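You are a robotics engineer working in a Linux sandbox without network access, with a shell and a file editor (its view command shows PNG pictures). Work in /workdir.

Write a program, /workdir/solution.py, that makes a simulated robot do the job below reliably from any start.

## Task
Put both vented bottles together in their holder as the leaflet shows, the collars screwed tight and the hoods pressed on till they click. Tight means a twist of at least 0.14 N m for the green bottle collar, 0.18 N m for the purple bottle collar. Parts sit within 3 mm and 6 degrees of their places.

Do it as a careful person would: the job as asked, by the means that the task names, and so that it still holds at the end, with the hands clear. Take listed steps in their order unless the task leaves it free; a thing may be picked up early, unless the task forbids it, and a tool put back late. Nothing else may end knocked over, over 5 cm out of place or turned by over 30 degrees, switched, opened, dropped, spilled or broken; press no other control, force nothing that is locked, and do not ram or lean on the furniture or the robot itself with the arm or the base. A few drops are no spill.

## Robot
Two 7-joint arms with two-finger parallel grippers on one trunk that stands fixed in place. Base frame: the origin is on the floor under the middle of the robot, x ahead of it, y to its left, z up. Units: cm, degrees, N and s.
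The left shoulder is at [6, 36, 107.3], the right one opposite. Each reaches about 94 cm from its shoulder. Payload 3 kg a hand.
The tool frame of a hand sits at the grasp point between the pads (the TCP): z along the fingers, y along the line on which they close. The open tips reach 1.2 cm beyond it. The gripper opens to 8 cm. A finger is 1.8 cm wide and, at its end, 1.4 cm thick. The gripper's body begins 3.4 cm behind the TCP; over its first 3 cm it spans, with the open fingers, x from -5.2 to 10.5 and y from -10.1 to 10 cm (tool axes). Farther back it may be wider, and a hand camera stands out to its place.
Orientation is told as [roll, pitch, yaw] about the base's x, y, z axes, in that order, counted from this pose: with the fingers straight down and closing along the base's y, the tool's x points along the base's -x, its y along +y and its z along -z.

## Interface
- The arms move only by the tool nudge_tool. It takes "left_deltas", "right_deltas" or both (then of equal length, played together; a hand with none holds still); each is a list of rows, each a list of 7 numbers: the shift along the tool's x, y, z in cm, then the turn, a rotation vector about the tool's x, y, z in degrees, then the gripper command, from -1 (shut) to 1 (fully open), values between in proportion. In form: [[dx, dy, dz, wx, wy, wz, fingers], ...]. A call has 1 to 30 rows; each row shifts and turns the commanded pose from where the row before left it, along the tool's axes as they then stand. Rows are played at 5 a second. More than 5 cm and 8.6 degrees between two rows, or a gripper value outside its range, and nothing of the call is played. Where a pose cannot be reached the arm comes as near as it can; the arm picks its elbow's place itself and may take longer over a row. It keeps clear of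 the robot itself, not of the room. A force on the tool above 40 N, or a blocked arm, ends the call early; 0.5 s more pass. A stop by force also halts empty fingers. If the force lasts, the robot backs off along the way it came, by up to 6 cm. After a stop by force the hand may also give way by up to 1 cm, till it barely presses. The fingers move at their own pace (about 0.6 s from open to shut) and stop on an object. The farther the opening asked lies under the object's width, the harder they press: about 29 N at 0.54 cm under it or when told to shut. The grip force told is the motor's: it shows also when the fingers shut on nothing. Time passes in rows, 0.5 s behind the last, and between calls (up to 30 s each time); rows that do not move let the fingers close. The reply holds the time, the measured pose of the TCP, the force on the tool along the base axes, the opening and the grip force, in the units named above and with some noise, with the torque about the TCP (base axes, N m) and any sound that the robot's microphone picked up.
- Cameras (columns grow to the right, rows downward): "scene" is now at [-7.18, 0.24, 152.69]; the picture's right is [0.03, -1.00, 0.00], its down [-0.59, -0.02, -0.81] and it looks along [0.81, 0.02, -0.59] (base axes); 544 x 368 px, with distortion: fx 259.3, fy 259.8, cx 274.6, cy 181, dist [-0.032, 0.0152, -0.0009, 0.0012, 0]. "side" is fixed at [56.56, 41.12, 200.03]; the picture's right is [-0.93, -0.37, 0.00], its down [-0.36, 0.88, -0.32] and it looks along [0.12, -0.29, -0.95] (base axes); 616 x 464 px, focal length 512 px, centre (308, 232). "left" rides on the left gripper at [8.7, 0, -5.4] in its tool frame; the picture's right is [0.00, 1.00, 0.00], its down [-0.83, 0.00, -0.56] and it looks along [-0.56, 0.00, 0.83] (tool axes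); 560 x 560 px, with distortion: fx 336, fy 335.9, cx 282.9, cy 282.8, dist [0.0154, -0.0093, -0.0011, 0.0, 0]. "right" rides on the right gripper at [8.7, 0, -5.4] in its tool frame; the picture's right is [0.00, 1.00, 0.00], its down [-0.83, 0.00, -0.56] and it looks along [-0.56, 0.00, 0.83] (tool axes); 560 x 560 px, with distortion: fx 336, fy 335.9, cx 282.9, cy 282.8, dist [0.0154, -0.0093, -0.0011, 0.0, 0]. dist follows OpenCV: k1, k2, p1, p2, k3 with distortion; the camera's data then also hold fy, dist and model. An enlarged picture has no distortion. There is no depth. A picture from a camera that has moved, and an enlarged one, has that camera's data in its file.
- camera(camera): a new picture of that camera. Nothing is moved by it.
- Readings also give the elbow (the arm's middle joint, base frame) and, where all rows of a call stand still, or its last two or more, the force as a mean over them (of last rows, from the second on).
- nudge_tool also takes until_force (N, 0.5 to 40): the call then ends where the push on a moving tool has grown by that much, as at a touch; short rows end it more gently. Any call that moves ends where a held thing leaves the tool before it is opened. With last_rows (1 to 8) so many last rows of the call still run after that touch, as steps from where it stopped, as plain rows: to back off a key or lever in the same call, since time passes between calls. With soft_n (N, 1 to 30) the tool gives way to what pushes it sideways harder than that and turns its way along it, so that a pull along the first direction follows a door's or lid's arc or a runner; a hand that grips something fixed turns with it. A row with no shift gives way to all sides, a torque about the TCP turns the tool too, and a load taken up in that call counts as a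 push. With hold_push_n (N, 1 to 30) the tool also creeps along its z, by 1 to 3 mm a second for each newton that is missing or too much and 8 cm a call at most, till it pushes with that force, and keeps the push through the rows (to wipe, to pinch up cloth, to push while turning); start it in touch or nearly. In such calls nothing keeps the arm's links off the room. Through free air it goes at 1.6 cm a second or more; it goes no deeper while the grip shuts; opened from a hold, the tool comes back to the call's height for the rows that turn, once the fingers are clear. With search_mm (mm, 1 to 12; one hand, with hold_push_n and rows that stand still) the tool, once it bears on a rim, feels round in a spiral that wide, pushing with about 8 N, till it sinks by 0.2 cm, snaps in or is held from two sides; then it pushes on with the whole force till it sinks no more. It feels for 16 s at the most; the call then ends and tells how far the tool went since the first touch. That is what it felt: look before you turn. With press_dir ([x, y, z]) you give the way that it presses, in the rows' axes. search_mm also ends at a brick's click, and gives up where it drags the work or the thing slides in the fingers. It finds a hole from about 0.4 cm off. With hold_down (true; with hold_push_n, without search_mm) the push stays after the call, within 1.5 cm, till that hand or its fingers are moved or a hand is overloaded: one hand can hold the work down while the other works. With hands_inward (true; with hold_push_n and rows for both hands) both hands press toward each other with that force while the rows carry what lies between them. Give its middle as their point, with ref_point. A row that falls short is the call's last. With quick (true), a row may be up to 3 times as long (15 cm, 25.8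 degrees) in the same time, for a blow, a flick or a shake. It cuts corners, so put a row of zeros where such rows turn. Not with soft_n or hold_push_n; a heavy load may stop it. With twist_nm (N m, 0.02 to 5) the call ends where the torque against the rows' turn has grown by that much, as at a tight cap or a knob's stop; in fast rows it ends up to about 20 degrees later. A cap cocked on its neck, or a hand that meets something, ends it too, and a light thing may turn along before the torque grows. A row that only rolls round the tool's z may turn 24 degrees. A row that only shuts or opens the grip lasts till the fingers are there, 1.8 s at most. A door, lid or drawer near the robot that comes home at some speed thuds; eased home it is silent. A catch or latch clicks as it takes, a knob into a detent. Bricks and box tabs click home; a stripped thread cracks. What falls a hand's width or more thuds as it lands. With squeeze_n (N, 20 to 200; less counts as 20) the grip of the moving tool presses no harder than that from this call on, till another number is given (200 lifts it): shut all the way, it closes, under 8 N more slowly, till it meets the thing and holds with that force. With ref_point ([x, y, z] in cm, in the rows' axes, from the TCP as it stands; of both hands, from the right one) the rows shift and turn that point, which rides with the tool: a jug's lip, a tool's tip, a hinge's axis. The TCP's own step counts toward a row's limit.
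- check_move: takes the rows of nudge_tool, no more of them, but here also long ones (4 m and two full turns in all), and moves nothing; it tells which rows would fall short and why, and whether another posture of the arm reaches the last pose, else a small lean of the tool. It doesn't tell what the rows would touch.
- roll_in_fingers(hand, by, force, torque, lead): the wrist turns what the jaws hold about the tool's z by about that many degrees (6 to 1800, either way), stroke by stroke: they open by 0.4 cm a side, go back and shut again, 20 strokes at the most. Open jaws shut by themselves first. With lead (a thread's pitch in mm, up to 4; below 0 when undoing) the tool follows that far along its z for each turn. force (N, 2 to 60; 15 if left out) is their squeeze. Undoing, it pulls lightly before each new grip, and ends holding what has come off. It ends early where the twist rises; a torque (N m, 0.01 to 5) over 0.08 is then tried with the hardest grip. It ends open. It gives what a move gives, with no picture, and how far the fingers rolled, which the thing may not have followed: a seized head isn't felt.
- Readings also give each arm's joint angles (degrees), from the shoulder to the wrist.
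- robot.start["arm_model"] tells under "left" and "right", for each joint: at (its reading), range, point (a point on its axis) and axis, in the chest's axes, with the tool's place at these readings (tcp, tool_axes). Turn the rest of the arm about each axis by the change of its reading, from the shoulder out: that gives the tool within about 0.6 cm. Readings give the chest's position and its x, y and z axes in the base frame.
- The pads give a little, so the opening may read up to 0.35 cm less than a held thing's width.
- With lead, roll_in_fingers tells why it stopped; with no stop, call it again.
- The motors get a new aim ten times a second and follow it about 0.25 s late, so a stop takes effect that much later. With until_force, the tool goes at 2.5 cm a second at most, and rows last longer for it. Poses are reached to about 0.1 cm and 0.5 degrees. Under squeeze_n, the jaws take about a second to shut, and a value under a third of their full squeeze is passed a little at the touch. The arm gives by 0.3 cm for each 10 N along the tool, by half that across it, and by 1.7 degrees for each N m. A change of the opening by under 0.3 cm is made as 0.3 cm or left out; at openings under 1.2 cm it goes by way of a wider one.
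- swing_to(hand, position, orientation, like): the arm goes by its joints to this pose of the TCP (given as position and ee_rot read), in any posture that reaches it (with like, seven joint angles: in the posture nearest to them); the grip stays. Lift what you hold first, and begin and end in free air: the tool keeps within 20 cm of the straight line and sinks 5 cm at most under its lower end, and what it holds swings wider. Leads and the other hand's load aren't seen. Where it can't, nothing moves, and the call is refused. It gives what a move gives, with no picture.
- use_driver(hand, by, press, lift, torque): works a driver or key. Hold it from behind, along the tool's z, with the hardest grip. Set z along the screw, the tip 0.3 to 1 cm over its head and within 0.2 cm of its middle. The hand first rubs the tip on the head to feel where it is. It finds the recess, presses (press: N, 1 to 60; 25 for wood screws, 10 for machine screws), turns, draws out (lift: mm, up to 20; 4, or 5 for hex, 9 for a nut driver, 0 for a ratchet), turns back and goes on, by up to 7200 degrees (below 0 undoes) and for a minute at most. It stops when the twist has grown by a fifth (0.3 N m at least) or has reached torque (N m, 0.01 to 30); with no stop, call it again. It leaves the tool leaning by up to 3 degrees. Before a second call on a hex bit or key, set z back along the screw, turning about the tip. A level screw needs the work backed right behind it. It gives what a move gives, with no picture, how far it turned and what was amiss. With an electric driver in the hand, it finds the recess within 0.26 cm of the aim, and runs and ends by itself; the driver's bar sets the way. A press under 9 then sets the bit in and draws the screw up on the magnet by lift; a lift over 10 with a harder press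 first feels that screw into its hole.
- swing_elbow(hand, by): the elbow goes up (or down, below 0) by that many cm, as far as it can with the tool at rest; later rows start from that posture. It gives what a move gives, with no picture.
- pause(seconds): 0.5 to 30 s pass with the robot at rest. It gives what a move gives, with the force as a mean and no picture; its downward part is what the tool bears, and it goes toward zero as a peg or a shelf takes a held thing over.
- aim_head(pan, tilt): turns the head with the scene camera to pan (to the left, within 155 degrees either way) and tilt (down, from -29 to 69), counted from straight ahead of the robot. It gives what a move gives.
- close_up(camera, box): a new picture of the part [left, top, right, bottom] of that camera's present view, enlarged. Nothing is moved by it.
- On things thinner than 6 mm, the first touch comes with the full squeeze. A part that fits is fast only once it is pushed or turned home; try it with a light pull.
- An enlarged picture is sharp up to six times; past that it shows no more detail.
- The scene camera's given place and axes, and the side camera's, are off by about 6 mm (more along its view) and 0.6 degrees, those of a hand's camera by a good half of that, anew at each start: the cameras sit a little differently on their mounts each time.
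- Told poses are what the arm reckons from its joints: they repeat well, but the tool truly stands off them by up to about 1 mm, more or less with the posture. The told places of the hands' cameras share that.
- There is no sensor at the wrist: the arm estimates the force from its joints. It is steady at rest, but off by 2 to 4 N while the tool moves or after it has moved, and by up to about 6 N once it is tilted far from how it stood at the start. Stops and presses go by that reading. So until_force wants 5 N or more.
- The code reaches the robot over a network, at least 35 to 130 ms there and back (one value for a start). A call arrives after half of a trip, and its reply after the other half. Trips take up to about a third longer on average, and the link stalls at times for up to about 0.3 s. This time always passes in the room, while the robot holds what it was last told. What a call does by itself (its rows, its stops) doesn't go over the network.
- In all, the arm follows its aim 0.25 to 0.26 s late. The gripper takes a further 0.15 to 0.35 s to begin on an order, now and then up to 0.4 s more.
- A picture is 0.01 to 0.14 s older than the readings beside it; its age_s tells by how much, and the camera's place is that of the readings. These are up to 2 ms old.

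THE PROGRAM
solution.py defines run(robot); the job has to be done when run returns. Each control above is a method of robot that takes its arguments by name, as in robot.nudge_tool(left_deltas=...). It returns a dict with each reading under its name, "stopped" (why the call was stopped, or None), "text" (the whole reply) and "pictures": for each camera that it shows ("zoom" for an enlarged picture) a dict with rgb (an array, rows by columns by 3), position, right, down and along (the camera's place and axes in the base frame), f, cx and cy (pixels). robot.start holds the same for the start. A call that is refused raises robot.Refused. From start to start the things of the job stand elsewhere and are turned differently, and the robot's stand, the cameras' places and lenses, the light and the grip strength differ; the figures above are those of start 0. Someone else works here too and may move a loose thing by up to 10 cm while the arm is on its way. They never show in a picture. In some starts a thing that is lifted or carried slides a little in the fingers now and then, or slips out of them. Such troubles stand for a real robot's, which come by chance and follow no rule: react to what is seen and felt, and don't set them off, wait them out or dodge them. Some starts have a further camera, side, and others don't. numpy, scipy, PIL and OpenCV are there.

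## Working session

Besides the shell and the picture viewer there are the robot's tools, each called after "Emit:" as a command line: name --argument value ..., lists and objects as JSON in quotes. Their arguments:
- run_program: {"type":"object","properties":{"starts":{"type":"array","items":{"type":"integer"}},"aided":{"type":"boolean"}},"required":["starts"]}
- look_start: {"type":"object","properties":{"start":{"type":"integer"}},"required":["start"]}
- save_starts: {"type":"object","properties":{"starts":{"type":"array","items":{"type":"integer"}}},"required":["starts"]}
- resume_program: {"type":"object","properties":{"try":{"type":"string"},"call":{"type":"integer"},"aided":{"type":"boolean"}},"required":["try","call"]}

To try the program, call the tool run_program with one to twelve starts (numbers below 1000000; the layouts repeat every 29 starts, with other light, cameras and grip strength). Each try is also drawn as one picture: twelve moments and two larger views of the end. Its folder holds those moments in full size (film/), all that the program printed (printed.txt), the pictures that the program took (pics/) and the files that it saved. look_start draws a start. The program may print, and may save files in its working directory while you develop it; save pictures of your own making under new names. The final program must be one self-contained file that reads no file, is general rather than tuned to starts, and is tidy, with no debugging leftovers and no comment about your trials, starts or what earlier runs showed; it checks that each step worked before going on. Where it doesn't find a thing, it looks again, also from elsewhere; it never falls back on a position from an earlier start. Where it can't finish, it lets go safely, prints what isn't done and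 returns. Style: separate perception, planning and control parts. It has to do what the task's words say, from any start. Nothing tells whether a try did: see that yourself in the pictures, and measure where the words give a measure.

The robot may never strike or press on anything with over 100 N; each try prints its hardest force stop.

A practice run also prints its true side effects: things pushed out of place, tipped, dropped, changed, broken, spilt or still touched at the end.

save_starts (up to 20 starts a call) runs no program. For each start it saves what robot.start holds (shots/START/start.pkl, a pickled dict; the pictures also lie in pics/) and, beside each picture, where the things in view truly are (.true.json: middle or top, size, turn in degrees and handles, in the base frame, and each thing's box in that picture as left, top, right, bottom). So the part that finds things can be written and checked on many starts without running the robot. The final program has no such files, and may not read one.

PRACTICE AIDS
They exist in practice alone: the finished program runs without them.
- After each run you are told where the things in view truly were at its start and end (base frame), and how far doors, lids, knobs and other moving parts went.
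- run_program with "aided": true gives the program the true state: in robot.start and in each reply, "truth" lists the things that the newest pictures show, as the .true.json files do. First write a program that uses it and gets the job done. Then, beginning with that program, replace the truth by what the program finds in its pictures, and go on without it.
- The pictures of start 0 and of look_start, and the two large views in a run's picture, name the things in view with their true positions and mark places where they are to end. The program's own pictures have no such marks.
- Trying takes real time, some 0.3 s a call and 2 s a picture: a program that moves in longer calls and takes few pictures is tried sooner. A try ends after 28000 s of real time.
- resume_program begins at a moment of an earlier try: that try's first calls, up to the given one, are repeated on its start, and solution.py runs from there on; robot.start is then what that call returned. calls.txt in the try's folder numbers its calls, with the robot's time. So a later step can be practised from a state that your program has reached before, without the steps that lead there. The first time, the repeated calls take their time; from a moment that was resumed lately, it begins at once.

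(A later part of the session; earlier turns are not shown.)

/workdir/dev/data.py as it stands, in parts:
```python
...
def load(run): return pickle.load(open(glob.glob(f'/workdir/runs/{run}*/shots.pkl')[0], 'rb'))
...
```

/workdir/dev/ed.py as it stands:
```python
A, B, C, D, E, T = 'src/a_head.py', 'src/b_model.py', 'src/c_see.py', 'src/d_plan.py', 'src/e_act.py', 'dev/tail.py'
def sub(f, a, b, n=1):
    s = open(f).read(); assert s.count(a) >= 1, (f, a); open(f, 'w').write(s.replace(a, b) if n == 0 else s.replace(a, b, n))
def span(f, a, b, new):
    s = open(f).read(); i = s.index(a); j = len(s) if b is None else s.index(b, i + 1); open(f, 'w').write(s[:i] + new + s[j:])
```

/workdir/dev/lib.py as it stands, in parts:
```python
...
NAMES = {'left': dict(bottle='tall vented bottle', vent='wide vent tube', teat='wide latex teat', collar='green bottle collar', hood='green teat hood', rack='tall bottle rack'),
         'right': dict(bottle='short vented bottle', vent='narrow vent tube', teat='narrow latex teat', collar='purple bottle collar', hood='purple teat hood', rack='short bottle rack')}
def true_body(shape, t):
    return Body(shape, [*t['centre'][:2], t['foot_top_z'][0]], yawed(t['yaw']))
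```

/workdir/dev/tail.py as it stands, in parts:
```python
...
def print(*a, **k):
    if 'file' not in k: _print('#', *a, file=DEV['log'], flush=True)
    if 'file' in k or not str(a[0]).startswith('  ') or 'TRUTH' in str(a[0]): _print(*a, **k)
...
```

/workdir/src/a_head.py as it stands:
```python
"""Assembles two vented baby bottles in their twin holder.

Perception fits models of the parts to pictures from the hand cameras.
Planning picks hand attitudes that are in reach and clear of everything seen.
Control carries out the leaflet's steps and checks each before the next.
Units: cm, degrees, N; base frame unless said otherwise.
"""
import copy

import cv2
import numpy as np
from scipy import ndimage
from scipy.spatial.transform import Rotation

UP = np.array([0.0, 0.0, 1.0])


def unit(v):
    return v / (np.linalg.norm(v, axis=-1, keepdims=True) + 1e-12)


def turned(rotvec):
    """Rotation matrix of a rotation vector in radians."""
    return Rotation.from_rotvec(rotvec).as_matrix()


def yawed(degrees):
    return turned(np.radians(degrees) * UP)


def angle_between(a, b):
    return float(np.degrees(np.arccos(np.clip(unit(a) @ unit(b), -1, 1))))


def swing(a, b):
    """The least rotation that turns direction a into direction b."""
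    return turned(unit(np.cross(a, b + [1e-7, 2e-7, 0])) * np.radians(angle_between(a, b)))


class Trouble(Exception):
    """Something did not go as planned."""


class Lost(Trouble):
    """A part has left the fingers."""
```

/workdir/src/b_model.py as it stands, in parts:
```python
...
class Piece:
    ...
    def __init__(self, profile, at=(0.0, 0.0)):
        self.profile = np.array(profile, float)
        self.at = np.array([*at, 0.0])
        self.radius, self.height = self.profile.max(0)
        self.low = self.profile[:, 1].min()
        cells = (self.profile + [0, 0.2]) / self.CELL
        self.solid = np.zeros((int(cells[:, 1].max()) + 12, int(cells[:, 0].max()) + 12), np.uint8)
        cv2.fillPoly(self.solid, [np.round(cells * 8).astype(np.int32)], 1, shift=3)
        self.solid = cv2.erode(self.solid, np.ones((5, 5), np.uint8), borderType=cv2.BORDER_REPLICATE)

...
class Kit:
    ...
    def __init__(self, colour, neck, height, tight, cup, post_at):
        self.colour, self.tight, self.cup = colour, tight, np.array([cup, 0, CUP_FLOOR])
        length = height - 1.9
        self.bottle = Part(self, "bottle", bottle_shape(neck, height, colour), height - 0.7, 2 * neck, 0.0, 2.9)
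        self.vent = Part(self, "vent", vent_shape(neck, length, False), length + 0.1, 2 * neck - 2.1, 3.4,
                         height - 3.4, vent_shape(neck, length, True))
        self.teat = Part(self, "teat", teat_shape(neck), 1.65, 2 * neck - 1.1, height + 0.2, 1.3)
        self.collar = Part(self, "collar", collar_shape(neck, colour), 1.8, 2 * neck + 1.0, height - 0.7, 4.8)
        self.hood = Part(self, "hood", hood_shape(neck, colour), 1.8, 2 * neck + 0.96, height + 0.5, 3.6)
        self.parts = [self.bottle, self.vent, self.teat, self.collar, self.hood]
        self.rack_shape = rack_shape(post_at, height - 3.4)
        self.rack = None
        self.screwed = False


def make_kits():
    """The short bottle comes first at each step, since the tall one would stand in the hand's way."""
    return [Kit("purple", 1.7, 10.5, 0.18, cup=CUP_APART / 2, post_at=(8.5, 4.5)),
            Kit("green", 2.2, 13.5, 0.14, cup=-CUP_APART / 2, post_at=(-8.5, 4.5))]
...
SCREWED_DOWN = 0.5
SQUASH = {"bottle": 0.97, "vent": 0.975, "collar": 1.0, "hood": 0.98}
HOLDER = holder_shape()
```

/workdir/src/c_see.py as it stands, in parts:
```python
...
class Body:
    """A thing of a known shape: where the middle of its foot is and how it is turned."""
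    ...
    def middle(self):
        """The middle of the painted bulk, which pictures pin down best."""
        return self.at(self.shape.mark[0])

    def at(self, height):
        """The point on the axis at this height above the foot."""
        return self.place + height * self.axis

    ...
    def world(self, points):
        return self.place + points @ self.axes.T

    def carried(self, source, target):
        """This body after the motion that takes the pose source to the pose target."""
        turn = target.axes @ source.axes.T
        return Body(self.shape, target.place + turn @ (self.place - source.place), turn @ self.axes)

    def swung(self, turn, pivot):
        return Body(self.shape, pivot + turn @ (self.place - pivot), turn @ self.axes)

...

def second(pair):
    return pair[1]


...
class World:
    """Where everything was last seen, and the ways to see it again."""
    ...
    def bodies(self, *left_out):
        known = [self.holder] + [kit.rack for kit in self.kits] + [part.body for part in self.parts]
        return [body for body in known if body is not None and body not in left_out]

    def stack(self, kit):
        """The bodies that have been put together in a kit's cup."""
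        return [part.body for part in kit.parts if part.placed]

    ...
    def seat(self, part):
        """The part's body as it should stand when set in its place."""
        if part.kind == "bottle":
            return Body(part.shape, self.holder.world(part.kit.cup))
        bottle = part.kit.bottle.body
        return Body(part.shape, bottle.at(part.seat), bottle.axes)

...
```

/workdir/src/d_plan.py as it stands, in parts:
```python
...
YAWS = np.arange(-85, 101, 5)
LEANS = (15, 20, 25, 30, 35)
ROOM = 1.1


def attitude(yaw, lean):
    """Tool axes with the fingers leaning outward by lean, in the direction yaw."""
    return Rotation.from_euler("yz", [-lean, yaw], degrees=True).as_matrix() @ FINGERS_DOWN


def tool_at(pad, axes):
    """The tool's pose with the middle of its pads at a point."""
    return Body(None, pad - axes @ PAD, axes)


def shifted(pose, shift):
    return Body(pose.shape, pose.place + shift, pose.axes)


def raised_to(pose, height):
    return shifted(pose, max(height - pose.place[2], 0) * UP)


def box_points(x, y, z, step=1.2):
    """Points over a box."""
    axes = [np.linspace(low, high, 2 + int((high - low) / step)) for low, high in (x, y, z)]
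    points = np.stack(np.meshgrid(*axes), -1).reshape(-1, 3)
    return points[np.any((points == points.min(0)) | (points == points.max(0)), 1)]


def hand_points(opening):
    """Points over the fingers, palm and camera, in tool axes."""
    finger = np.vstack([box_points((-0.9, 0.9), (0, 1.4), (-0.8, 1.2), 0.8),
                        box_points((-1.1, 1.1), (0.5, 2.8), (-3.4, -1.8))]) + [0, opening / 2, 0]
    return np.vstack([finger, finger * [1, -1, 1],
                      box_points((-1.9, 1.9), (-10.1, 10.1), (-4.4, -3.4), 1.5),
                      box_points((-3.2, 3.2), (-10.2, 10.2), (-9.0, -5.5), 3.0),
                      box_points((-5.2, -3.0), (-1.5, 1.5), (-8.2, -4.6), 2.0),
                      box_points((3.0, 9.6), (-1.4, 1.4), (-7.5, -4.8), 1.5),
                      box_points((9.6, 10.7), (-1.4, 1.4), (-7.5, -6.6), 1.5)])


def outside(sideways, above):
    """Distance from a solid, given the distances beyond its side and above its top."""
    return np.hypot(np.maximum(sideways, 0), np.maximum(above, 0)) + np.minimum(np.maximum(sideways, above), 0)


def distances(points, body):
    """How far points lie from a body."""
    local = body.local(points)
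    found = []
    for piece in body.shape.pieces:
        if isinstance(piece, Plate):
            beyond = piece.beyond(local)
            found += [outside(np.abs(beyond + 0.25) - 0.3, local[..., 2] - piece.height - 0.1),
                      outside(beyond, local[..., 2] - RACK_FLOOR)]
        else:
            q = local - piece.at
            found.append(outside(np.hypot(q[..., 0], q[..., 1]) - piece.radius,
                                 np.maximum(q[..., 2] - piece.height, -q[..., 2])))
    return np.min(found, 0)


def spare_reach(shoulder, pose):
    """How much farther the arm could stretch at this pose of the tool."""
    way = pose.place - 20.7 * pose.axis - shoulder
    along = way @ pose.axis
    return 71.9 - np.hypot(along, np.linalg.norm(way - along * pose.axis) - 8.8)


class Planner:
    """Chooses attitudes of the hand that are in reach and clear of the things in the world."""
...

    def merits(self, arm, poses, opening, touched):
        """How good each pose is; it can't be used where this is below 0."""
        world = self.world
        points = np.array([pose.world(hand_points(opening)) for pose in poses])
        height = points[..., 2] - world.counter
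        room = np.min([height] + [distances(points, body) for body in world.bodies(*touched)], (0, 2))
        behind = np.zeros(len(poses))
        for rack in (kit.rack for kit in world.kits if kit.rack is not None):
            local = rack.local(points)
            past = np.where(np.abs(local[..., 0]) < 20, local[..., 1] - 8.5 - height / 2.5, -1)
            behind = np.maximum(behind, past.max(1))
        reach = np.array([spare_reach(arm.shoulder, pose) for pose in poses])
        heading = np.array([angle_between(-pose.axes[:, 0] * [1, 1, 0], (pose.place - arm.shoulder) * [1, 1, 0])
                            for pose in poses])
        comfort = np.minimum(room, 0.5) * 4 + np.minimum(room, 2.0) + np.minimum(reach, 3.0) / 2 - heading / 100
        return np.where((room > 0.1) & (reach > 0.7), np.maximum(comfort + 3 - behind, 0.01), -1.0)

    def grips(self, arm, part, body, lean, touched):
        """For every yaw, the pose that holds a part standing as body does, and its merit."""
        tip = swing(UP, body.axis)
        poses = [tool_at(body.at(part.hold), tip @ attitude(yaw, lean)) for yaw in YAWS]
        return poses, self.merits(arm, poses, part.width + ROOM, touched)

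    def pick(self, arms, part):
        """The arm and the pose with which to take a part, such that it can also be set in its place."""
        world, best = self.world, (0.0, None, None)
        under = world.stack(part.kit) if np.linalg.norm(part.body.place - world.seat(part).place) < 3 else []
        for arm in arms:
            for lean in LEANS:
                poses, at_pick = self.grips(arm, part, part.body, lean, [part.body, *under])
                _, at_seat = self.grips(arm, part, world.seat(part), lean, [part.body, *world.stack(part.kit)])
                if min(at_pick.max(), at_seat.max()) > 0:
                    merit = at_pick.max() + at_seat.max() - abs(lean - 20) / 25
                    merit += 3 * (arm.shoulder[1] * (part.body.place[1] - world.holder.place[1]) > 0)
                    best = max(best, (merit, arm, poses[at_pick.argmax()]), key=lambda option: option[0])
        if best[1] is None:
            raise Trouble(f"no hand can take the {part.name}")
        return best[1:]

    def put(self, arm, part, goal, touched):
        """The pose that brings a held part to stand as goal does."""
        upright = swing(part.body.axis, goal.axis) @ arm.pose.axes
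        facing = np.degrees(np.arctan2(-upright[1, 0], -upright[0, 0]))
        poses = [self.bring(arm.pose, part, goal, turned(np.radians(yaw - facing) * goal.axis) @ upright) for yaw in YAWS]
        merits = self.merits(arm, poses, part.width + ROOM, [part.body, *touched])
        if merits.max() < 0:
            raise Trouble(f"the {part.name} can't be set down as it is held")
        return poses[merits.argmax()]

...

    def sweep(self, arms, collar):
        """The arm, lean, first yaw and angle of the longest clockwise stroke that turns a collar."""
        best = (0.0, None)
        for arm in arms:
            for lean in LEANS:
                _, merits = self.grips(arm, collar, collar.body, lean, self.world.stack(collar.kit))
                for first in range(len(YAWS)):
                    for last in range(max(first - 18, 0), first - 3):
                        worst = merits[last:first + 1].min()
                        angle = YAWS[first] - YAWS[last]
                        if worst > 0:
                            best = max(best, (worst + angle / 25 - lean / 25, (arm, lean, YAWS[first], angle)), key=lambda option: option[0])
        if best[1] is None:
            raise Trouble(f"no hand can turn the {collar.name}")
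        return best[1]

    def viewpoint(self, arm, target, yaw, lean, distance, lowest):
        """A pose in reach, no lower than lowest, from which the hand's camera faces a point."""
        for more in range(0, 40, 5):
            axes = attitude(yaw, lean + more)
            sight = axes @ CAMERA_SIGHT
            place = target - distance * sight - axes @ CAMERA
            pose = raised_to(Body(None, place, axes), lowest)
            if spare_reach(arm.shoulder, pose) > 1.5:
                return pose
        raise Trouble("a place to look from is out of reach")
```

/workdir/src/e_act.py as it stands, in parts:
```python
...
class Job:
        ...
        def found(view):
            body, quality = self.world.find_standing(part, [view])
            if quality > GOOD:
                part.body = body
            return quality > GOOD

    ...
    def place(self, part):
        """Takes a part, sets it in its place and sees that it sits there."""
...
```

View /workdir/dev/out/s.png

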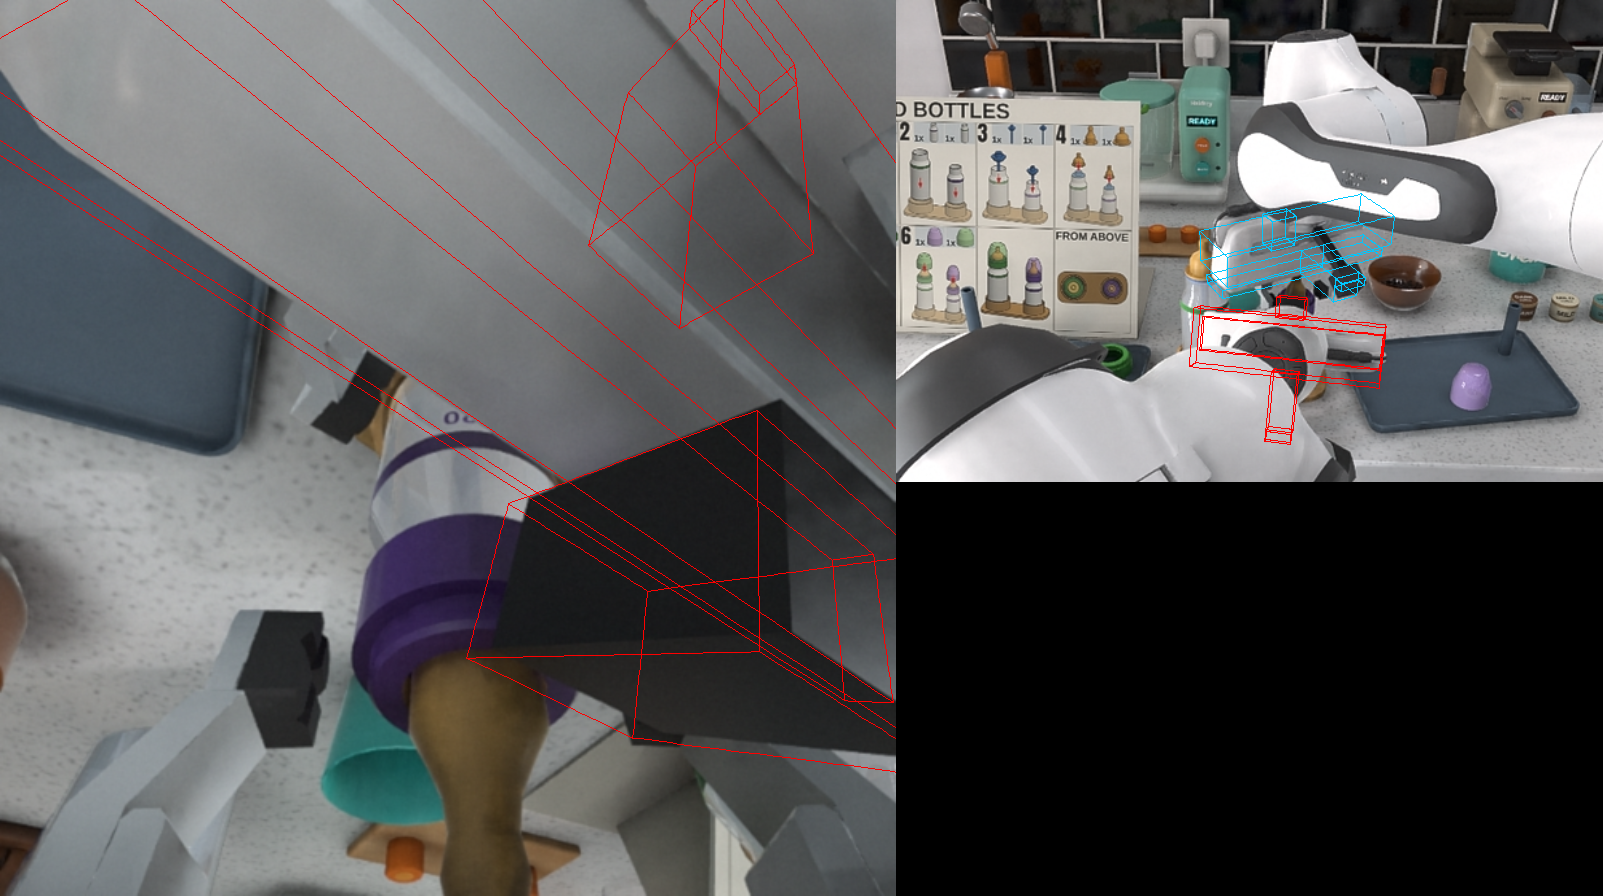

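```bash
cd /workdir; cp -r src dev/src_022; python - <<'E'
exec(open('dev/ed.py').read())
sub(C, "        turn = target.axes @ source.axes.T\n", "        turn = Rotation.from_matrix(target.axes @ source.axes.T).as_matrix()\n")
sub(B, '"hood": 0.98', '"hood": 1.0')
sub(B, '''        self.low = self.profile[:, 1].min()
''', '''        self.low = self.profile[:, 1].min()
        self.levels = np.linspace(0, self.height, 60)
        line = np.linspace(self.profile[:-1], self.profile[1:], 20).reshape(-1, 2)
        self.girths = [line[line[:, 1] > level - 0.7, 0].max() for level in self.levels]
''')
span(D, "def hand_points(", "def outside(", '''def hand_boxes(opening):
    """The boxes that hold the fingers and the rest of the hand, as ranges along the tool's axes."""
    fingers = [(x, tuple(sorted(side * (opening / 2 + edge) for edge in y)), z)
               for x, y, z in FINGER_BOXES for side in (1, -1)]
    return fingers + HAND_BOXES


def hand_points(opening):
    """Points over the hand, in tool axes."""
    return np.vstack([box_points(*box, step=1.8 if box[2][0] < -4 else 0.8) for box in hand_boxes(opening)])


def hand_distances(points, pose, opening):
    """How far points lie from a hand at this pose."""
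    local = pose.local(points)
    ranges = np.array(hand_boxes(opening))
    return np.min([np.linalg.norm(local - np.clip(local, *box.T), axis=-1) for box in ranges], 0)


''')
sub(D, "ROOM = 1.1\n", '''ROOM = 1.1
FINGER_BOXES = [((-0.9, 0.9), (0, 1.4), (-0.8, 1.2)), ((-1.1, 1.1), (0.5, 2.8), (-3.4, -1.8))]
HAND_BOXES = [((-1.9, 1.9), (-10.1, 10.1), (-4.4, -3.4)), ((-3.2, 3.2), (-10.2, 10.2), (-9.0, -5.5)),
              ((-5.2, -3.0), (-1.5, 1.5), (-8.2, -4.6)), ((3.0, 9.6), (-1.4, 1.4), (-7.5, -4.8)),
              ((9.6, 10.7), (-1.4, 1.4), (-7.5, -6.6)), ((-4.5, 4.5), (-3.0, 3.0), (-17.0, -10.0))]
''')
sub(D, '''            found.append(outside(np.hypot(q[..., 0], q[..., 1]) - piece.radius,
''', '''            found.append(outside(np.hypot(q[..., 0], q[..., 1]) - np.interp(q[..., 2], piece.levels, piece.girths),
''')
span(D, "    def grips(", "    def pick(", '''    def grips(self, arm, part, body, lean, touched):
        """For every yaw, the pose that holds a part standing as body does, and its merit."""
        tip = swing(UP, body.axis)
        poses = [tool_at(body.at(part.hold), tip @ attitude(yaw, lean)) for yaw in YAWS]
        return poses, self.merits(arm, poses, part.width + ROOM, touched)

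''')
span(D, "    def sweep(", "    def viewpoint(", '''    def turning_grips(self, arm, collar, lean):
        """For every yaw, the pose that holds a collar on its bottle, and its merit."""
        kit = collar.kit
        poses = [tool_at(kit.turning_point(), attitude(yaw, lean)) for yaw in YAWS]
        return poses, self.merits(arm, poses, collar.width + ROOM, self.world.stack(kit))

    @staticmethod
    def best_stroke(poses, merits):
        """Of the clockwise strokes through these poses, the best one's merit, first pose and angle."""
        best = (0.0, None, 0)
        for first in np.flatnonzero(merits > 0):
            for last in range(max(first - 18, 0), first - 2):
                angle = YAWS[first] - YAWS[last]
                worst = merits[last:first + 1].min()
                if worst > 0 and worst + angle / 25 > best[0]:
                    best = (worst + angle / 25, poses[first], angle)
        return best

    def spin(self, arms, collar):
        """The arm, first pose and angle of the strokes that run a collar down."""
        options = []
        for arm in arms:
            for lean in LEANS:
                merit, pose, angle = self.best_stroke(*self.turning_grips(arm, collar, lean))
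                options += [(merit - lean / 25, arm, pose, angle)] * (merit > 0)
        if not options:
            raise Trouble(f"no hand can turn the {collar.name}")
        return max(options, key=first_of)[1:]

    def steadying_grips(self, arm, bottle):
        """The poses, with their merits, that hold a bottle in its cup from the front, below the turning hand."""
        opening = 2 * bottle.shape.radius + 2 * ROOM
        for lean in STEADYING_LEANS:
            for yaw in range(-25, 26, 5):
                axes = attitude(yaw, lean)
                height = self.world.counter + 0.8 - (hand_points(opening) @ axes[2]).min()
                pose = backed(Body(None, [*bottle.body.middle[:2], height], axes), 0.9)
                merit = self.merits(arm, [backed(pose, back) for back in (0, 3, 7, 11)], opening, []).min()
                if merit > 0 and height < bottle.body.at(bottle.shape.height - 2.9)[2]:
                    yield pose, merit

    def tighten(self, arms, collar):
        """The steadying arm and its pose, and the turning arm with the first pose and angle of its strokes."""
        bottle, options = collar.kit.bottle, []
        steady, turner = arms if bottle.body.place[1] < self.world.holder.place[1] else arms[::-1]
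        grips = [self.turning_grips(turner, collar, lean) for lean in (0, 4, 8, 12, 16, 20)]
        hand = hand_points(collar.width + ROOM)
        for held, held_merit in self.steadying_grips(steady, bottle):
            for poses, merits in grips:
                room = np.zeros(len(poses))
                for i in np.flatnonzero((merits > 0) & (np.abs(YAWS) <= 70)):
                    room[i] = hand_distances(poses[i].world(hand), held, 2 * bottle.shape.radius).min()
                merit, pose, angle = self.best_stroke(poses, np.where(room > 0.3, merits + 3 * np.minimum(room, 1.2), -1))
                options += [(merit + held_merit, steady, held, turner, pose, angle)] * (merit > 0)
        if not options:
            raise Trouble(f"the hands have no room to tighten the {collar.name}")
        return max(options, key=first_of)[1:]

''')
sub(D, "key=lambda option: option[0])", "key=first_of)")
sub(D, "LEANS = (15, 20, 25, 30, 35)\n", "LEANS = (15, 20, 25, 30, 35)\nSTEADYING_LEANS = (62, 66, 70, 74)\n")
sub(D, "def raised_to(", '''def heading(pose):
    """The level direction in which a leaning hand points."""
    return unit(np.cross(pose.axes[:, 1], UP))


def backed(pose, distance):
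    return shifted(pose, -distance * heading(pose))


def raised_to(''')
sub(D, '''        heading = np.array([angle_between(-pose.axes[:, 0] * [1, 1, 0], (pose.place - arm.shoulder) * [1, 1, 0])
                            for pose in poses])
''', '''        askew = np.array([angle_between(heading(pose), (pose.place - arm.shoulder) * [1, 1, 0]) for pose in poses])
''')
sub(D, "- heading / 100", "- askew / 100")
sub(C, "def second(pair):", "def first_of(option):\n    return option[0]\n\n\ndef second(pair):")
sub(B, '''        self.screwed = False
''', '''        self.screwed = False

    def turning_point(self):
        """Where the pads hold the collar to turn it, with the palm just clear of the teat."""
        return self.bottle.body.at(self.bottle.shape.height + 0.85)
''')
E
cat > dev/t13.py <<'E'
exec(open('/workdir/dev/lib.py').read())
import time
class Ar:
    def __init__(s, sg): s.shoulder = np.array([6, 36*sg, 107.3]); s.side = 'LR'[sg < 0]
arms = [Ar(1), Ar(-1)]
def yl(p): return '%.0f/%.0f' % (np.degrees(np.arctan2(*heading(p)[1::-1])), 180 - angle_between(p.axis, UP))
for s in (0, 1, 2, 3, 4, 5, 6, 7, 8, 9, 10, 11, 12, 13, 14):
    import json
    T = {}
    for f in glob.glob(f'/workdir/shots/{s}/pics/*.true.json'):
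        j = json.load(open(f)); j = j if isinstance(j, list) else j['things']
        for t in j: T[t['name']] = t
    w = World(); h = T['twin bottle holder']; w.holder = true_body(HOLDER, h)
    for k, side in zip(w.kits, ('right', 'left')):
        k.rack = true_body(k.rack_shape, T[NAMES[side]['rack']])
        for p in k.parts:
            if p.kind == 'hood': p.body = true_body(p.shape, T[NAMES[side]['hood']])
            else: p.body = w.seat(p); p.placed = True
    out = '%d %s %g' % (s, h['centre'][:2], h['yaw']); P = Planner(w)
    for k in w.kits:
        t = time.time()
        a, p, ang = P.spin(arms, k.collar); out += ' | spin %s %s %d' % (a.side, yl(p), ang)
        try:
            st, held, tu, p, ang = P.tighten(arms, k.collar)
            room = [hand_distances(p.swung(yawed(-a), k.turning_point()).world(hand_points(k.collar.width+ROOM)), held, 5).min() for a in (0, ang/2, ang)]
            r2 = min(distances(held.world(hand_points(2*k.bottle.shape.radius+2.2)), b).min() for b in w.bodies())
            out += ' hold %s %s z%.1f r%.1f turn %s %d room %s' % (st.side, yl(held), held.place[2], r2, yl(p), ang, np.round(room, 1))
        except Trouble as e: out += ' FAIL'
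    print(out, '%.1fs' % (time.time()-t))
E
python dev/t13.py
```

```text
Traceback (most recent call last):
  File "/workdir/dev/t13.py", line 22, in <module>
    a, p, ang = P.spin(arms, k.collar); out += ' | spin %s %s %d' % (a.side, yl(p), ang)
                ~~~~~~^^^^^^^^^^^^^^^^
  File "/workdir/src/d_plan.py", line 184, in spin
    options += [(merit - lean / 25, arm, pose, angle)] * (merit > 0)
               ~~~~~~~~~~~~~~~~~~~~~~~~~~~~~~~~~~~~~~~~^~~~~~~~~~~~~
TypeError: can't multiply sequence by non-int of type 'numpy.bool'
```

```bash
cd /workdir; python - <<'E'
exec(open('dev/ed.py').read())
sub(D, "                options += [(merit - lean / 25, arm, pose, angle)] * (merit > 0)\n", "                if merit > 0:\n                    options.append((merit - lean / 25, arm, pose, angle))\n")
sub(D, "                options += [(merit + held_merit, steady, held, turner, pose, angle)] * (merit > 0)\n", "                if merit > 0:\n                    options.append((merit + held_merit, steady, held, turner, pose, angle))\n")
E
python dev/t13.py
```

```text
0 [75.0, 1.8] -65 | spin R 95/20 45 FAIL | spin L 20/15 90 hold R 25/74 z100.3 r0.9 turn 65/0 80 room [1.2 3.5 1.2] 2.6s
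1 [76.9, 2.7] -85 | spin R 50/20 15 FAIL | spin L 25/15 90 hold R 5/74 z100.3 r0.9 turn 40/8 75 room [1.4 2.1 1.1] 2.3s
2 [73.3, 3.1] -98 | spin R 100/15 80 hold L 25/66 z98.9 r1.0 turn 55/0 25 room [0.4 0.5 0.5] | spin L 25/15 90 hold R -5/74 z100.3 r0.9 turn 35/0 80 room [1.2 3.5 1.2] 1.8s
3 [78.8, 1.5] -74 | spin R 80/25 40 FAIL | spin L 35/15 90 hold R 0/74 z100.3 r0.9 turn 35/12 75 room [1.3 1.4 1.1] 2.3s
4 [78.1, 4.7] -87 | spin R 70/20 40 FAIL | spin L 25/15 90 hold R 5/74 z100.3 r0.9 turn 40/12 75 room [1.3 1.4 1.1] 1.8s
5 [74.4, 2.9] -92 | spin R 100/15 75 hold L 25/66 z98.9 r1.0 turn 55/0 20 room [0.4 0.6 0.5] | spin L 25/15 90 hold R 0/74 z100.3 r0.9 turn 40/0 80 room [1.2 3.5 1.2] 1.9s
6 [78.6, 2.3] -91 | spin R 95/35 75 FAIL | spin L 25/15 90 hold R -5/74 z100.3 r0.9 turn 30/12 75 room [1.3 1.4 1.1] 1.7s
7 [76.6, 4.2] -103 | spin R 95/15 80 hold L 25/66 z98.9 r1.0 turn 50/0 25 room [0.6 0.5 0.5] | spin L 30/15 90 hold R -10/74 z100.3 r0.9 turn 25/8 75 room [1.4 2.1 1.1] 1.7s
8 [70.1, 4.4] -84 | spin R 100/15 65 hold L 25/62 z98.1 r0.8 turn 60/0 15 room [0.5 0.6 0.4] | spin R 80/15 90 hold R 5/74 z100.3 r0.9 turn 45/0 80 room [1.2 3.5 1.2] 2.2s
9 [78.6, 2.8] -99 | spin R 55/20 35 FAIL | spin L 30/15 90 hold R -20/74 z100.3 r0.9 turn 15/12 70 room [1.3 1.4 1.3] 1.4s
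10 [71.3, -1.0] -92 | spin R 100/15 75 hold L 25/66 z98.9 r1.0 turn 55/0 20 room [0.4 0.6 0.5] | spin L 20/15 90 hold R 0/74 z100.3 r0.9 turn 40/0 80 room [1.2 3.5 1.2] 2.0s
11 [72.0, 3.4] -95 | spin R 100/15 75 hold L 25/66 z98.9 r1.0 turn 50/0 15 room [0.6 0.5 0.5] | spin L 25/15 90 hold R -5/74 z100.3 r0.9 turn 35/0 80 room [1.2 3.5 1.2] 1.8s
12 [76.1, 2.2] -87 | spin R 95/15 65 hold L 25/66 z98.9 r1.0 turn 55/0 15 room [0.4 0.6 0.5] | spin L 25/15 90 hold R 5/74 z100.3 r0.9 turn 40/4 75 room [1.4 2.9 1.1] 2.0s
13 [70.3, 5.2] -86 | spin R 100/15 70 hold L 25/62 z98.1 r0.8 turn 60/0 15 room [0.5 0.6 0.4] | spin L 25/15 90 hold R 5/74 z100.3 r0.9 turn 45/0 80 room [1.2 3.5 1.2] 2.1s
14 [69.2, 4.4] -101 | spin R 100/15 80 hold L 25/66 z98.9 r1.0 turn 55/0 30 room [0.4 0.5 0.5] | spin R 80/15 90 hold R -10/74 z100.3 r0.9 turn 30/0 80 room [1.2 3.5 1.2] 1.7s
```

```bash
cd /workdir; python - <<'E'
exec(open('dev/ed.py').read())
sub(D, "def merits(self, arm, poses, opening, touched):", "def merits(self, arm, poses, opening, obstacles):")
sub(D, "for body in world.bodies(*touched)], (0, 2))", "for body in obstacles], (0, 2))")
sub(D, "self.merits(arm, poses, part.width + ROOM, touched)", "self.merits(arm, poses, part.width + ROOM, self.world.bodies(*touched))")
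sub(D, "part.width + ROOM, [part.body, *touched])", "part.width + ROOM, self.world.bodies(part.body, *touched))")
sub(D, "def turning_grips(self, arm, collar, lean):", "def turning_grips(self, arm, collar, lean, lift=0.0):")
sub(D, "tool_at(kit.turning_point(), attitude", "tool_at(kit.turning_point() + lift * UP, attitude")
sub(D, "collar.width + ROOM, self.world.stack(kit))", "collar.width + ROOM, self.world.bodies(*self.world.stack(kit)))")
span(D, "    def steadying_grips(", "    def viewpoint(", '''    def steadying_grips(self, arm, kit):
        """The best few poses, with their merits, that hold a kit's raised bottle from the front."""
        bottle, stack, grips = kit.bottle.body, self.world.stack(kit), []
        obstacles = self.world.bodies(*stack) + [shifted(body, kit.lift * UP) for body in stack]
        opening = 2 * (bottle.shape.radius + ROOM)
        for yaw in range(-45, 46, 5):
            pose = backed(Body(None, [*bottle.middle[:2], self.world.counter + 9.7], attitude(yaw, 74)), 0.9)
            merit = self.merits(arm, [backed(pose, back) for back in (0, 3, 7, 11)], opening, obstacles).min()
            if merit > 0:
                grips.append((merit, pose))
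        return sorted(grips, key=first_of, reverse=True)[:6]

    def tighten(self, arms, collar):
        """The steadying arm and its pose, and the turning arm with the first pose and angle of its strokes."""
        kit, options = collar.kit, []
        hand = hand_points(collar.width + ROOM)
        for steady, turner in (arms, arms[::-1]):
            holds = self.steadying_grips(steady, kit)
            for lean in range(0, 31, 5):
                poses, merits = self.turning_grips(turner, collar, lean, kit.lift)
                points = np.array([pose.world(hand) for pose in poses])
                for held_merit, held in holds:
                    room = hand_distances(points, held, 2 * kit.bottle.shape.radius).min(1)
                    merit, pose, angle = self.best_stroke(poses, np.where(room > 0.4, merits + 3 * np.minimum(room, 1.2), -1) * (merits > 0))
                    if merit > 0:
                        options.append((merit + held_merit, steady, held, turner, pose, angle))
        if not options:
            raise Trouble(f"the hands have no room to tighten the {collar.name}")
        return max(options, key=first_of)[1:]

''')
sub(D, "STEADYING_LEANS = (62, 66, 70, 74)\n", "")
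sub(B, "        self.rack = None\n", "        self.lift = min(13.5 - height, 2.2)\n        self.rack = None\n")
s=open('dev/t13.py').read()
s=s.replace("for b in w.bodies())", "for b in w.bodies(*w.stack(k))+[shifted(b, k.lift*UP) for b in w.stack(k)])").replace("' hold %s %s z%.1f r%.1f turn", "' hold %s %s sp%.1f r%.1f turn").replace("held.place[2], r2", "spare_reach(st.shoulder, held), r2")
open('dev/t13.py','w').write(s)
E
python dev/t13.py
```

```text
0 [75.0, 1.8] -65 | spin R 95/20 45 hold L 35/74 sp6.2 r1.1 turn 65/5 15 room [1.3 1.6 1.5] | spin L 20/15 90 hold R 25/74 sp15.4 r1.1 turn 65/0 85 room [1.2 3.1 0.8] 2.0s
1 [76.9, 2.7] -85 | spin R 50/20 15 hold L 20/74 sp10.6 r1.1 turn 50/5 20 room [1.3 1.6 1.5] | spin L 25/15 90 hold R 0/74 sp11.4 r1.1 turn 35/5 75 room [1.4 2.3 1.1] 2.0s
2 [73.3, 3.1] -98 | spin R 100/15 80 hold L 20/74 sp14.5 r1.1 turn 50/5 35 room [1.3 1.5 1.5] | spin L 25/15 90 hold R -10/74 sp11.6 r1.1 turn 30/0 80 room [1.2 3.2 1.2] 2.0s
3 [78.8, 1.5] -74 | spin R 80/25 40 hold L 20/74 sp7.6 r1.1 turn 45/10 15 room [0.7 0.6 0.6] | spin L 35/15 90 hold R -5/74 sp10.9 r1.1 turn 30/10 70 room [1.3 1.4 1.3] 2.0s
4 [78.1, 4.7] -87 | spin R 70/20 40 hold L 25/74 sp9.7 r1.1 turn 60/10 35 room [0.9 0.6 0.6] | spin L 25/15 90 hold R -5/74 sp8.5 r1.1 turn 30/5 75 room [1.4 2.3 1.1] 2.1s
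5 [74.4, 2.9] -92 | spin R 100/15 75 hold L 25/74 sp11.8 r1.1 turn 55/5 35 room [1.3 1.5 1.5] | spin L 25/15 90 hold R -5/74 sp12.1 r1.1 turn 35/0 80 room [1.2 3.2 1.2] 2.0s
6 [78.6, 2.3] -91 | spin R 95/35 75 hold L 25/74 sp8.2 r1.1 turn 60/10 40 room [0.9 0.6 0.6] | spin L 25/15 90 hold R -20/74 sp6.4 r1.1 turn 15/10 70 room [1.3 1.4 1.3] 1.9s
7 [76.6, 4.2] -103 | spin R 95/15 80 hold L 15/74 sp14.1 r1.1 turn 45/5 35 room [1.3 1.5 1.5] | spin L 30/15 90 hold R -15/74 sp7.1 r1.1 turn 20/10 70 room [1.3 1.4 1.3] 1.9s
8 [70.1, 4.4] -84 | spin R 100/15 65 hold R 40/74 sp21.1 r1.1 turn 75/5 50 room [1.1 1.5 1.5] | spin R 80/15 90 hold R 5/74 sp16.3 r1.1 turn 45/0 80 room [1.2 3.2 1.2] 2.1s
9 [78.6, 2.8] -99 | spin R 55/20 35 hold L 15/74 sp11.3 r1.1 turn 45/5 30 room [1.3 1.5 1.5] | spin L 30/15 90 hold R -20/74 sp5.5 r1.1 turn 15/10 70 room [1.3 1.4 1.3] 1.8s
10 [71.3, -1.0] -92 | spin R 100/15 75 hold L 25/74 sp11.4 r1.1 turn 55/5 35 room [1.3 1.5 1.5] | spin L 20/15 90 hold R -5/74 sp17.0 r1.1 turn 35/0 80 room [1.2 3.2 1.2] 2.0s
11 [72.0, 3.4] -95 | spin R 100/15 75 hold R 40/74 sp20.8 r1.1 turn 70/5 55 room [1.3 1.5 1.5] | spin L 25/15 90 hold R -5/74 sp13.4 r1.1 turn 35/0 80 room [1.2 3.2 1.2] 2.0s
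12 [76.1, 2.2] -87 | spin R 95/15 65 hold L 30/74 sp8.3 r1.1 turn 60/5 35 room [1.3 1.5 1.5] | spin L 25/15 90 hold R 0/74 sp12.2 r1.1 turn 35/5 75 room [1.4 2.3 1.1] 2.0s
13 [70.3, 5.2] -86 | spin R 100/15 70 hold R 40/74 sp20.7 r1.1 turn 70/5 45 room [1.3 1.5 1.5] | spin L 25/15 90 hold R 5/74 sp15.5 r1.1 turn 45/0 80 room [1.2 3.2 1.2] 2.1s
14 [69.2, 4.4] -101 | spin R 100/15 80 hold R 40/74 sp23.1 r1.1 turn 70/5 60 room [1.3 1.5 1.3] | spin R 80/15 90 hold R -10/74 sp13.6 r1.1 turn 30/0 80 room [1.2 3.2 1.2] 2.0s
```

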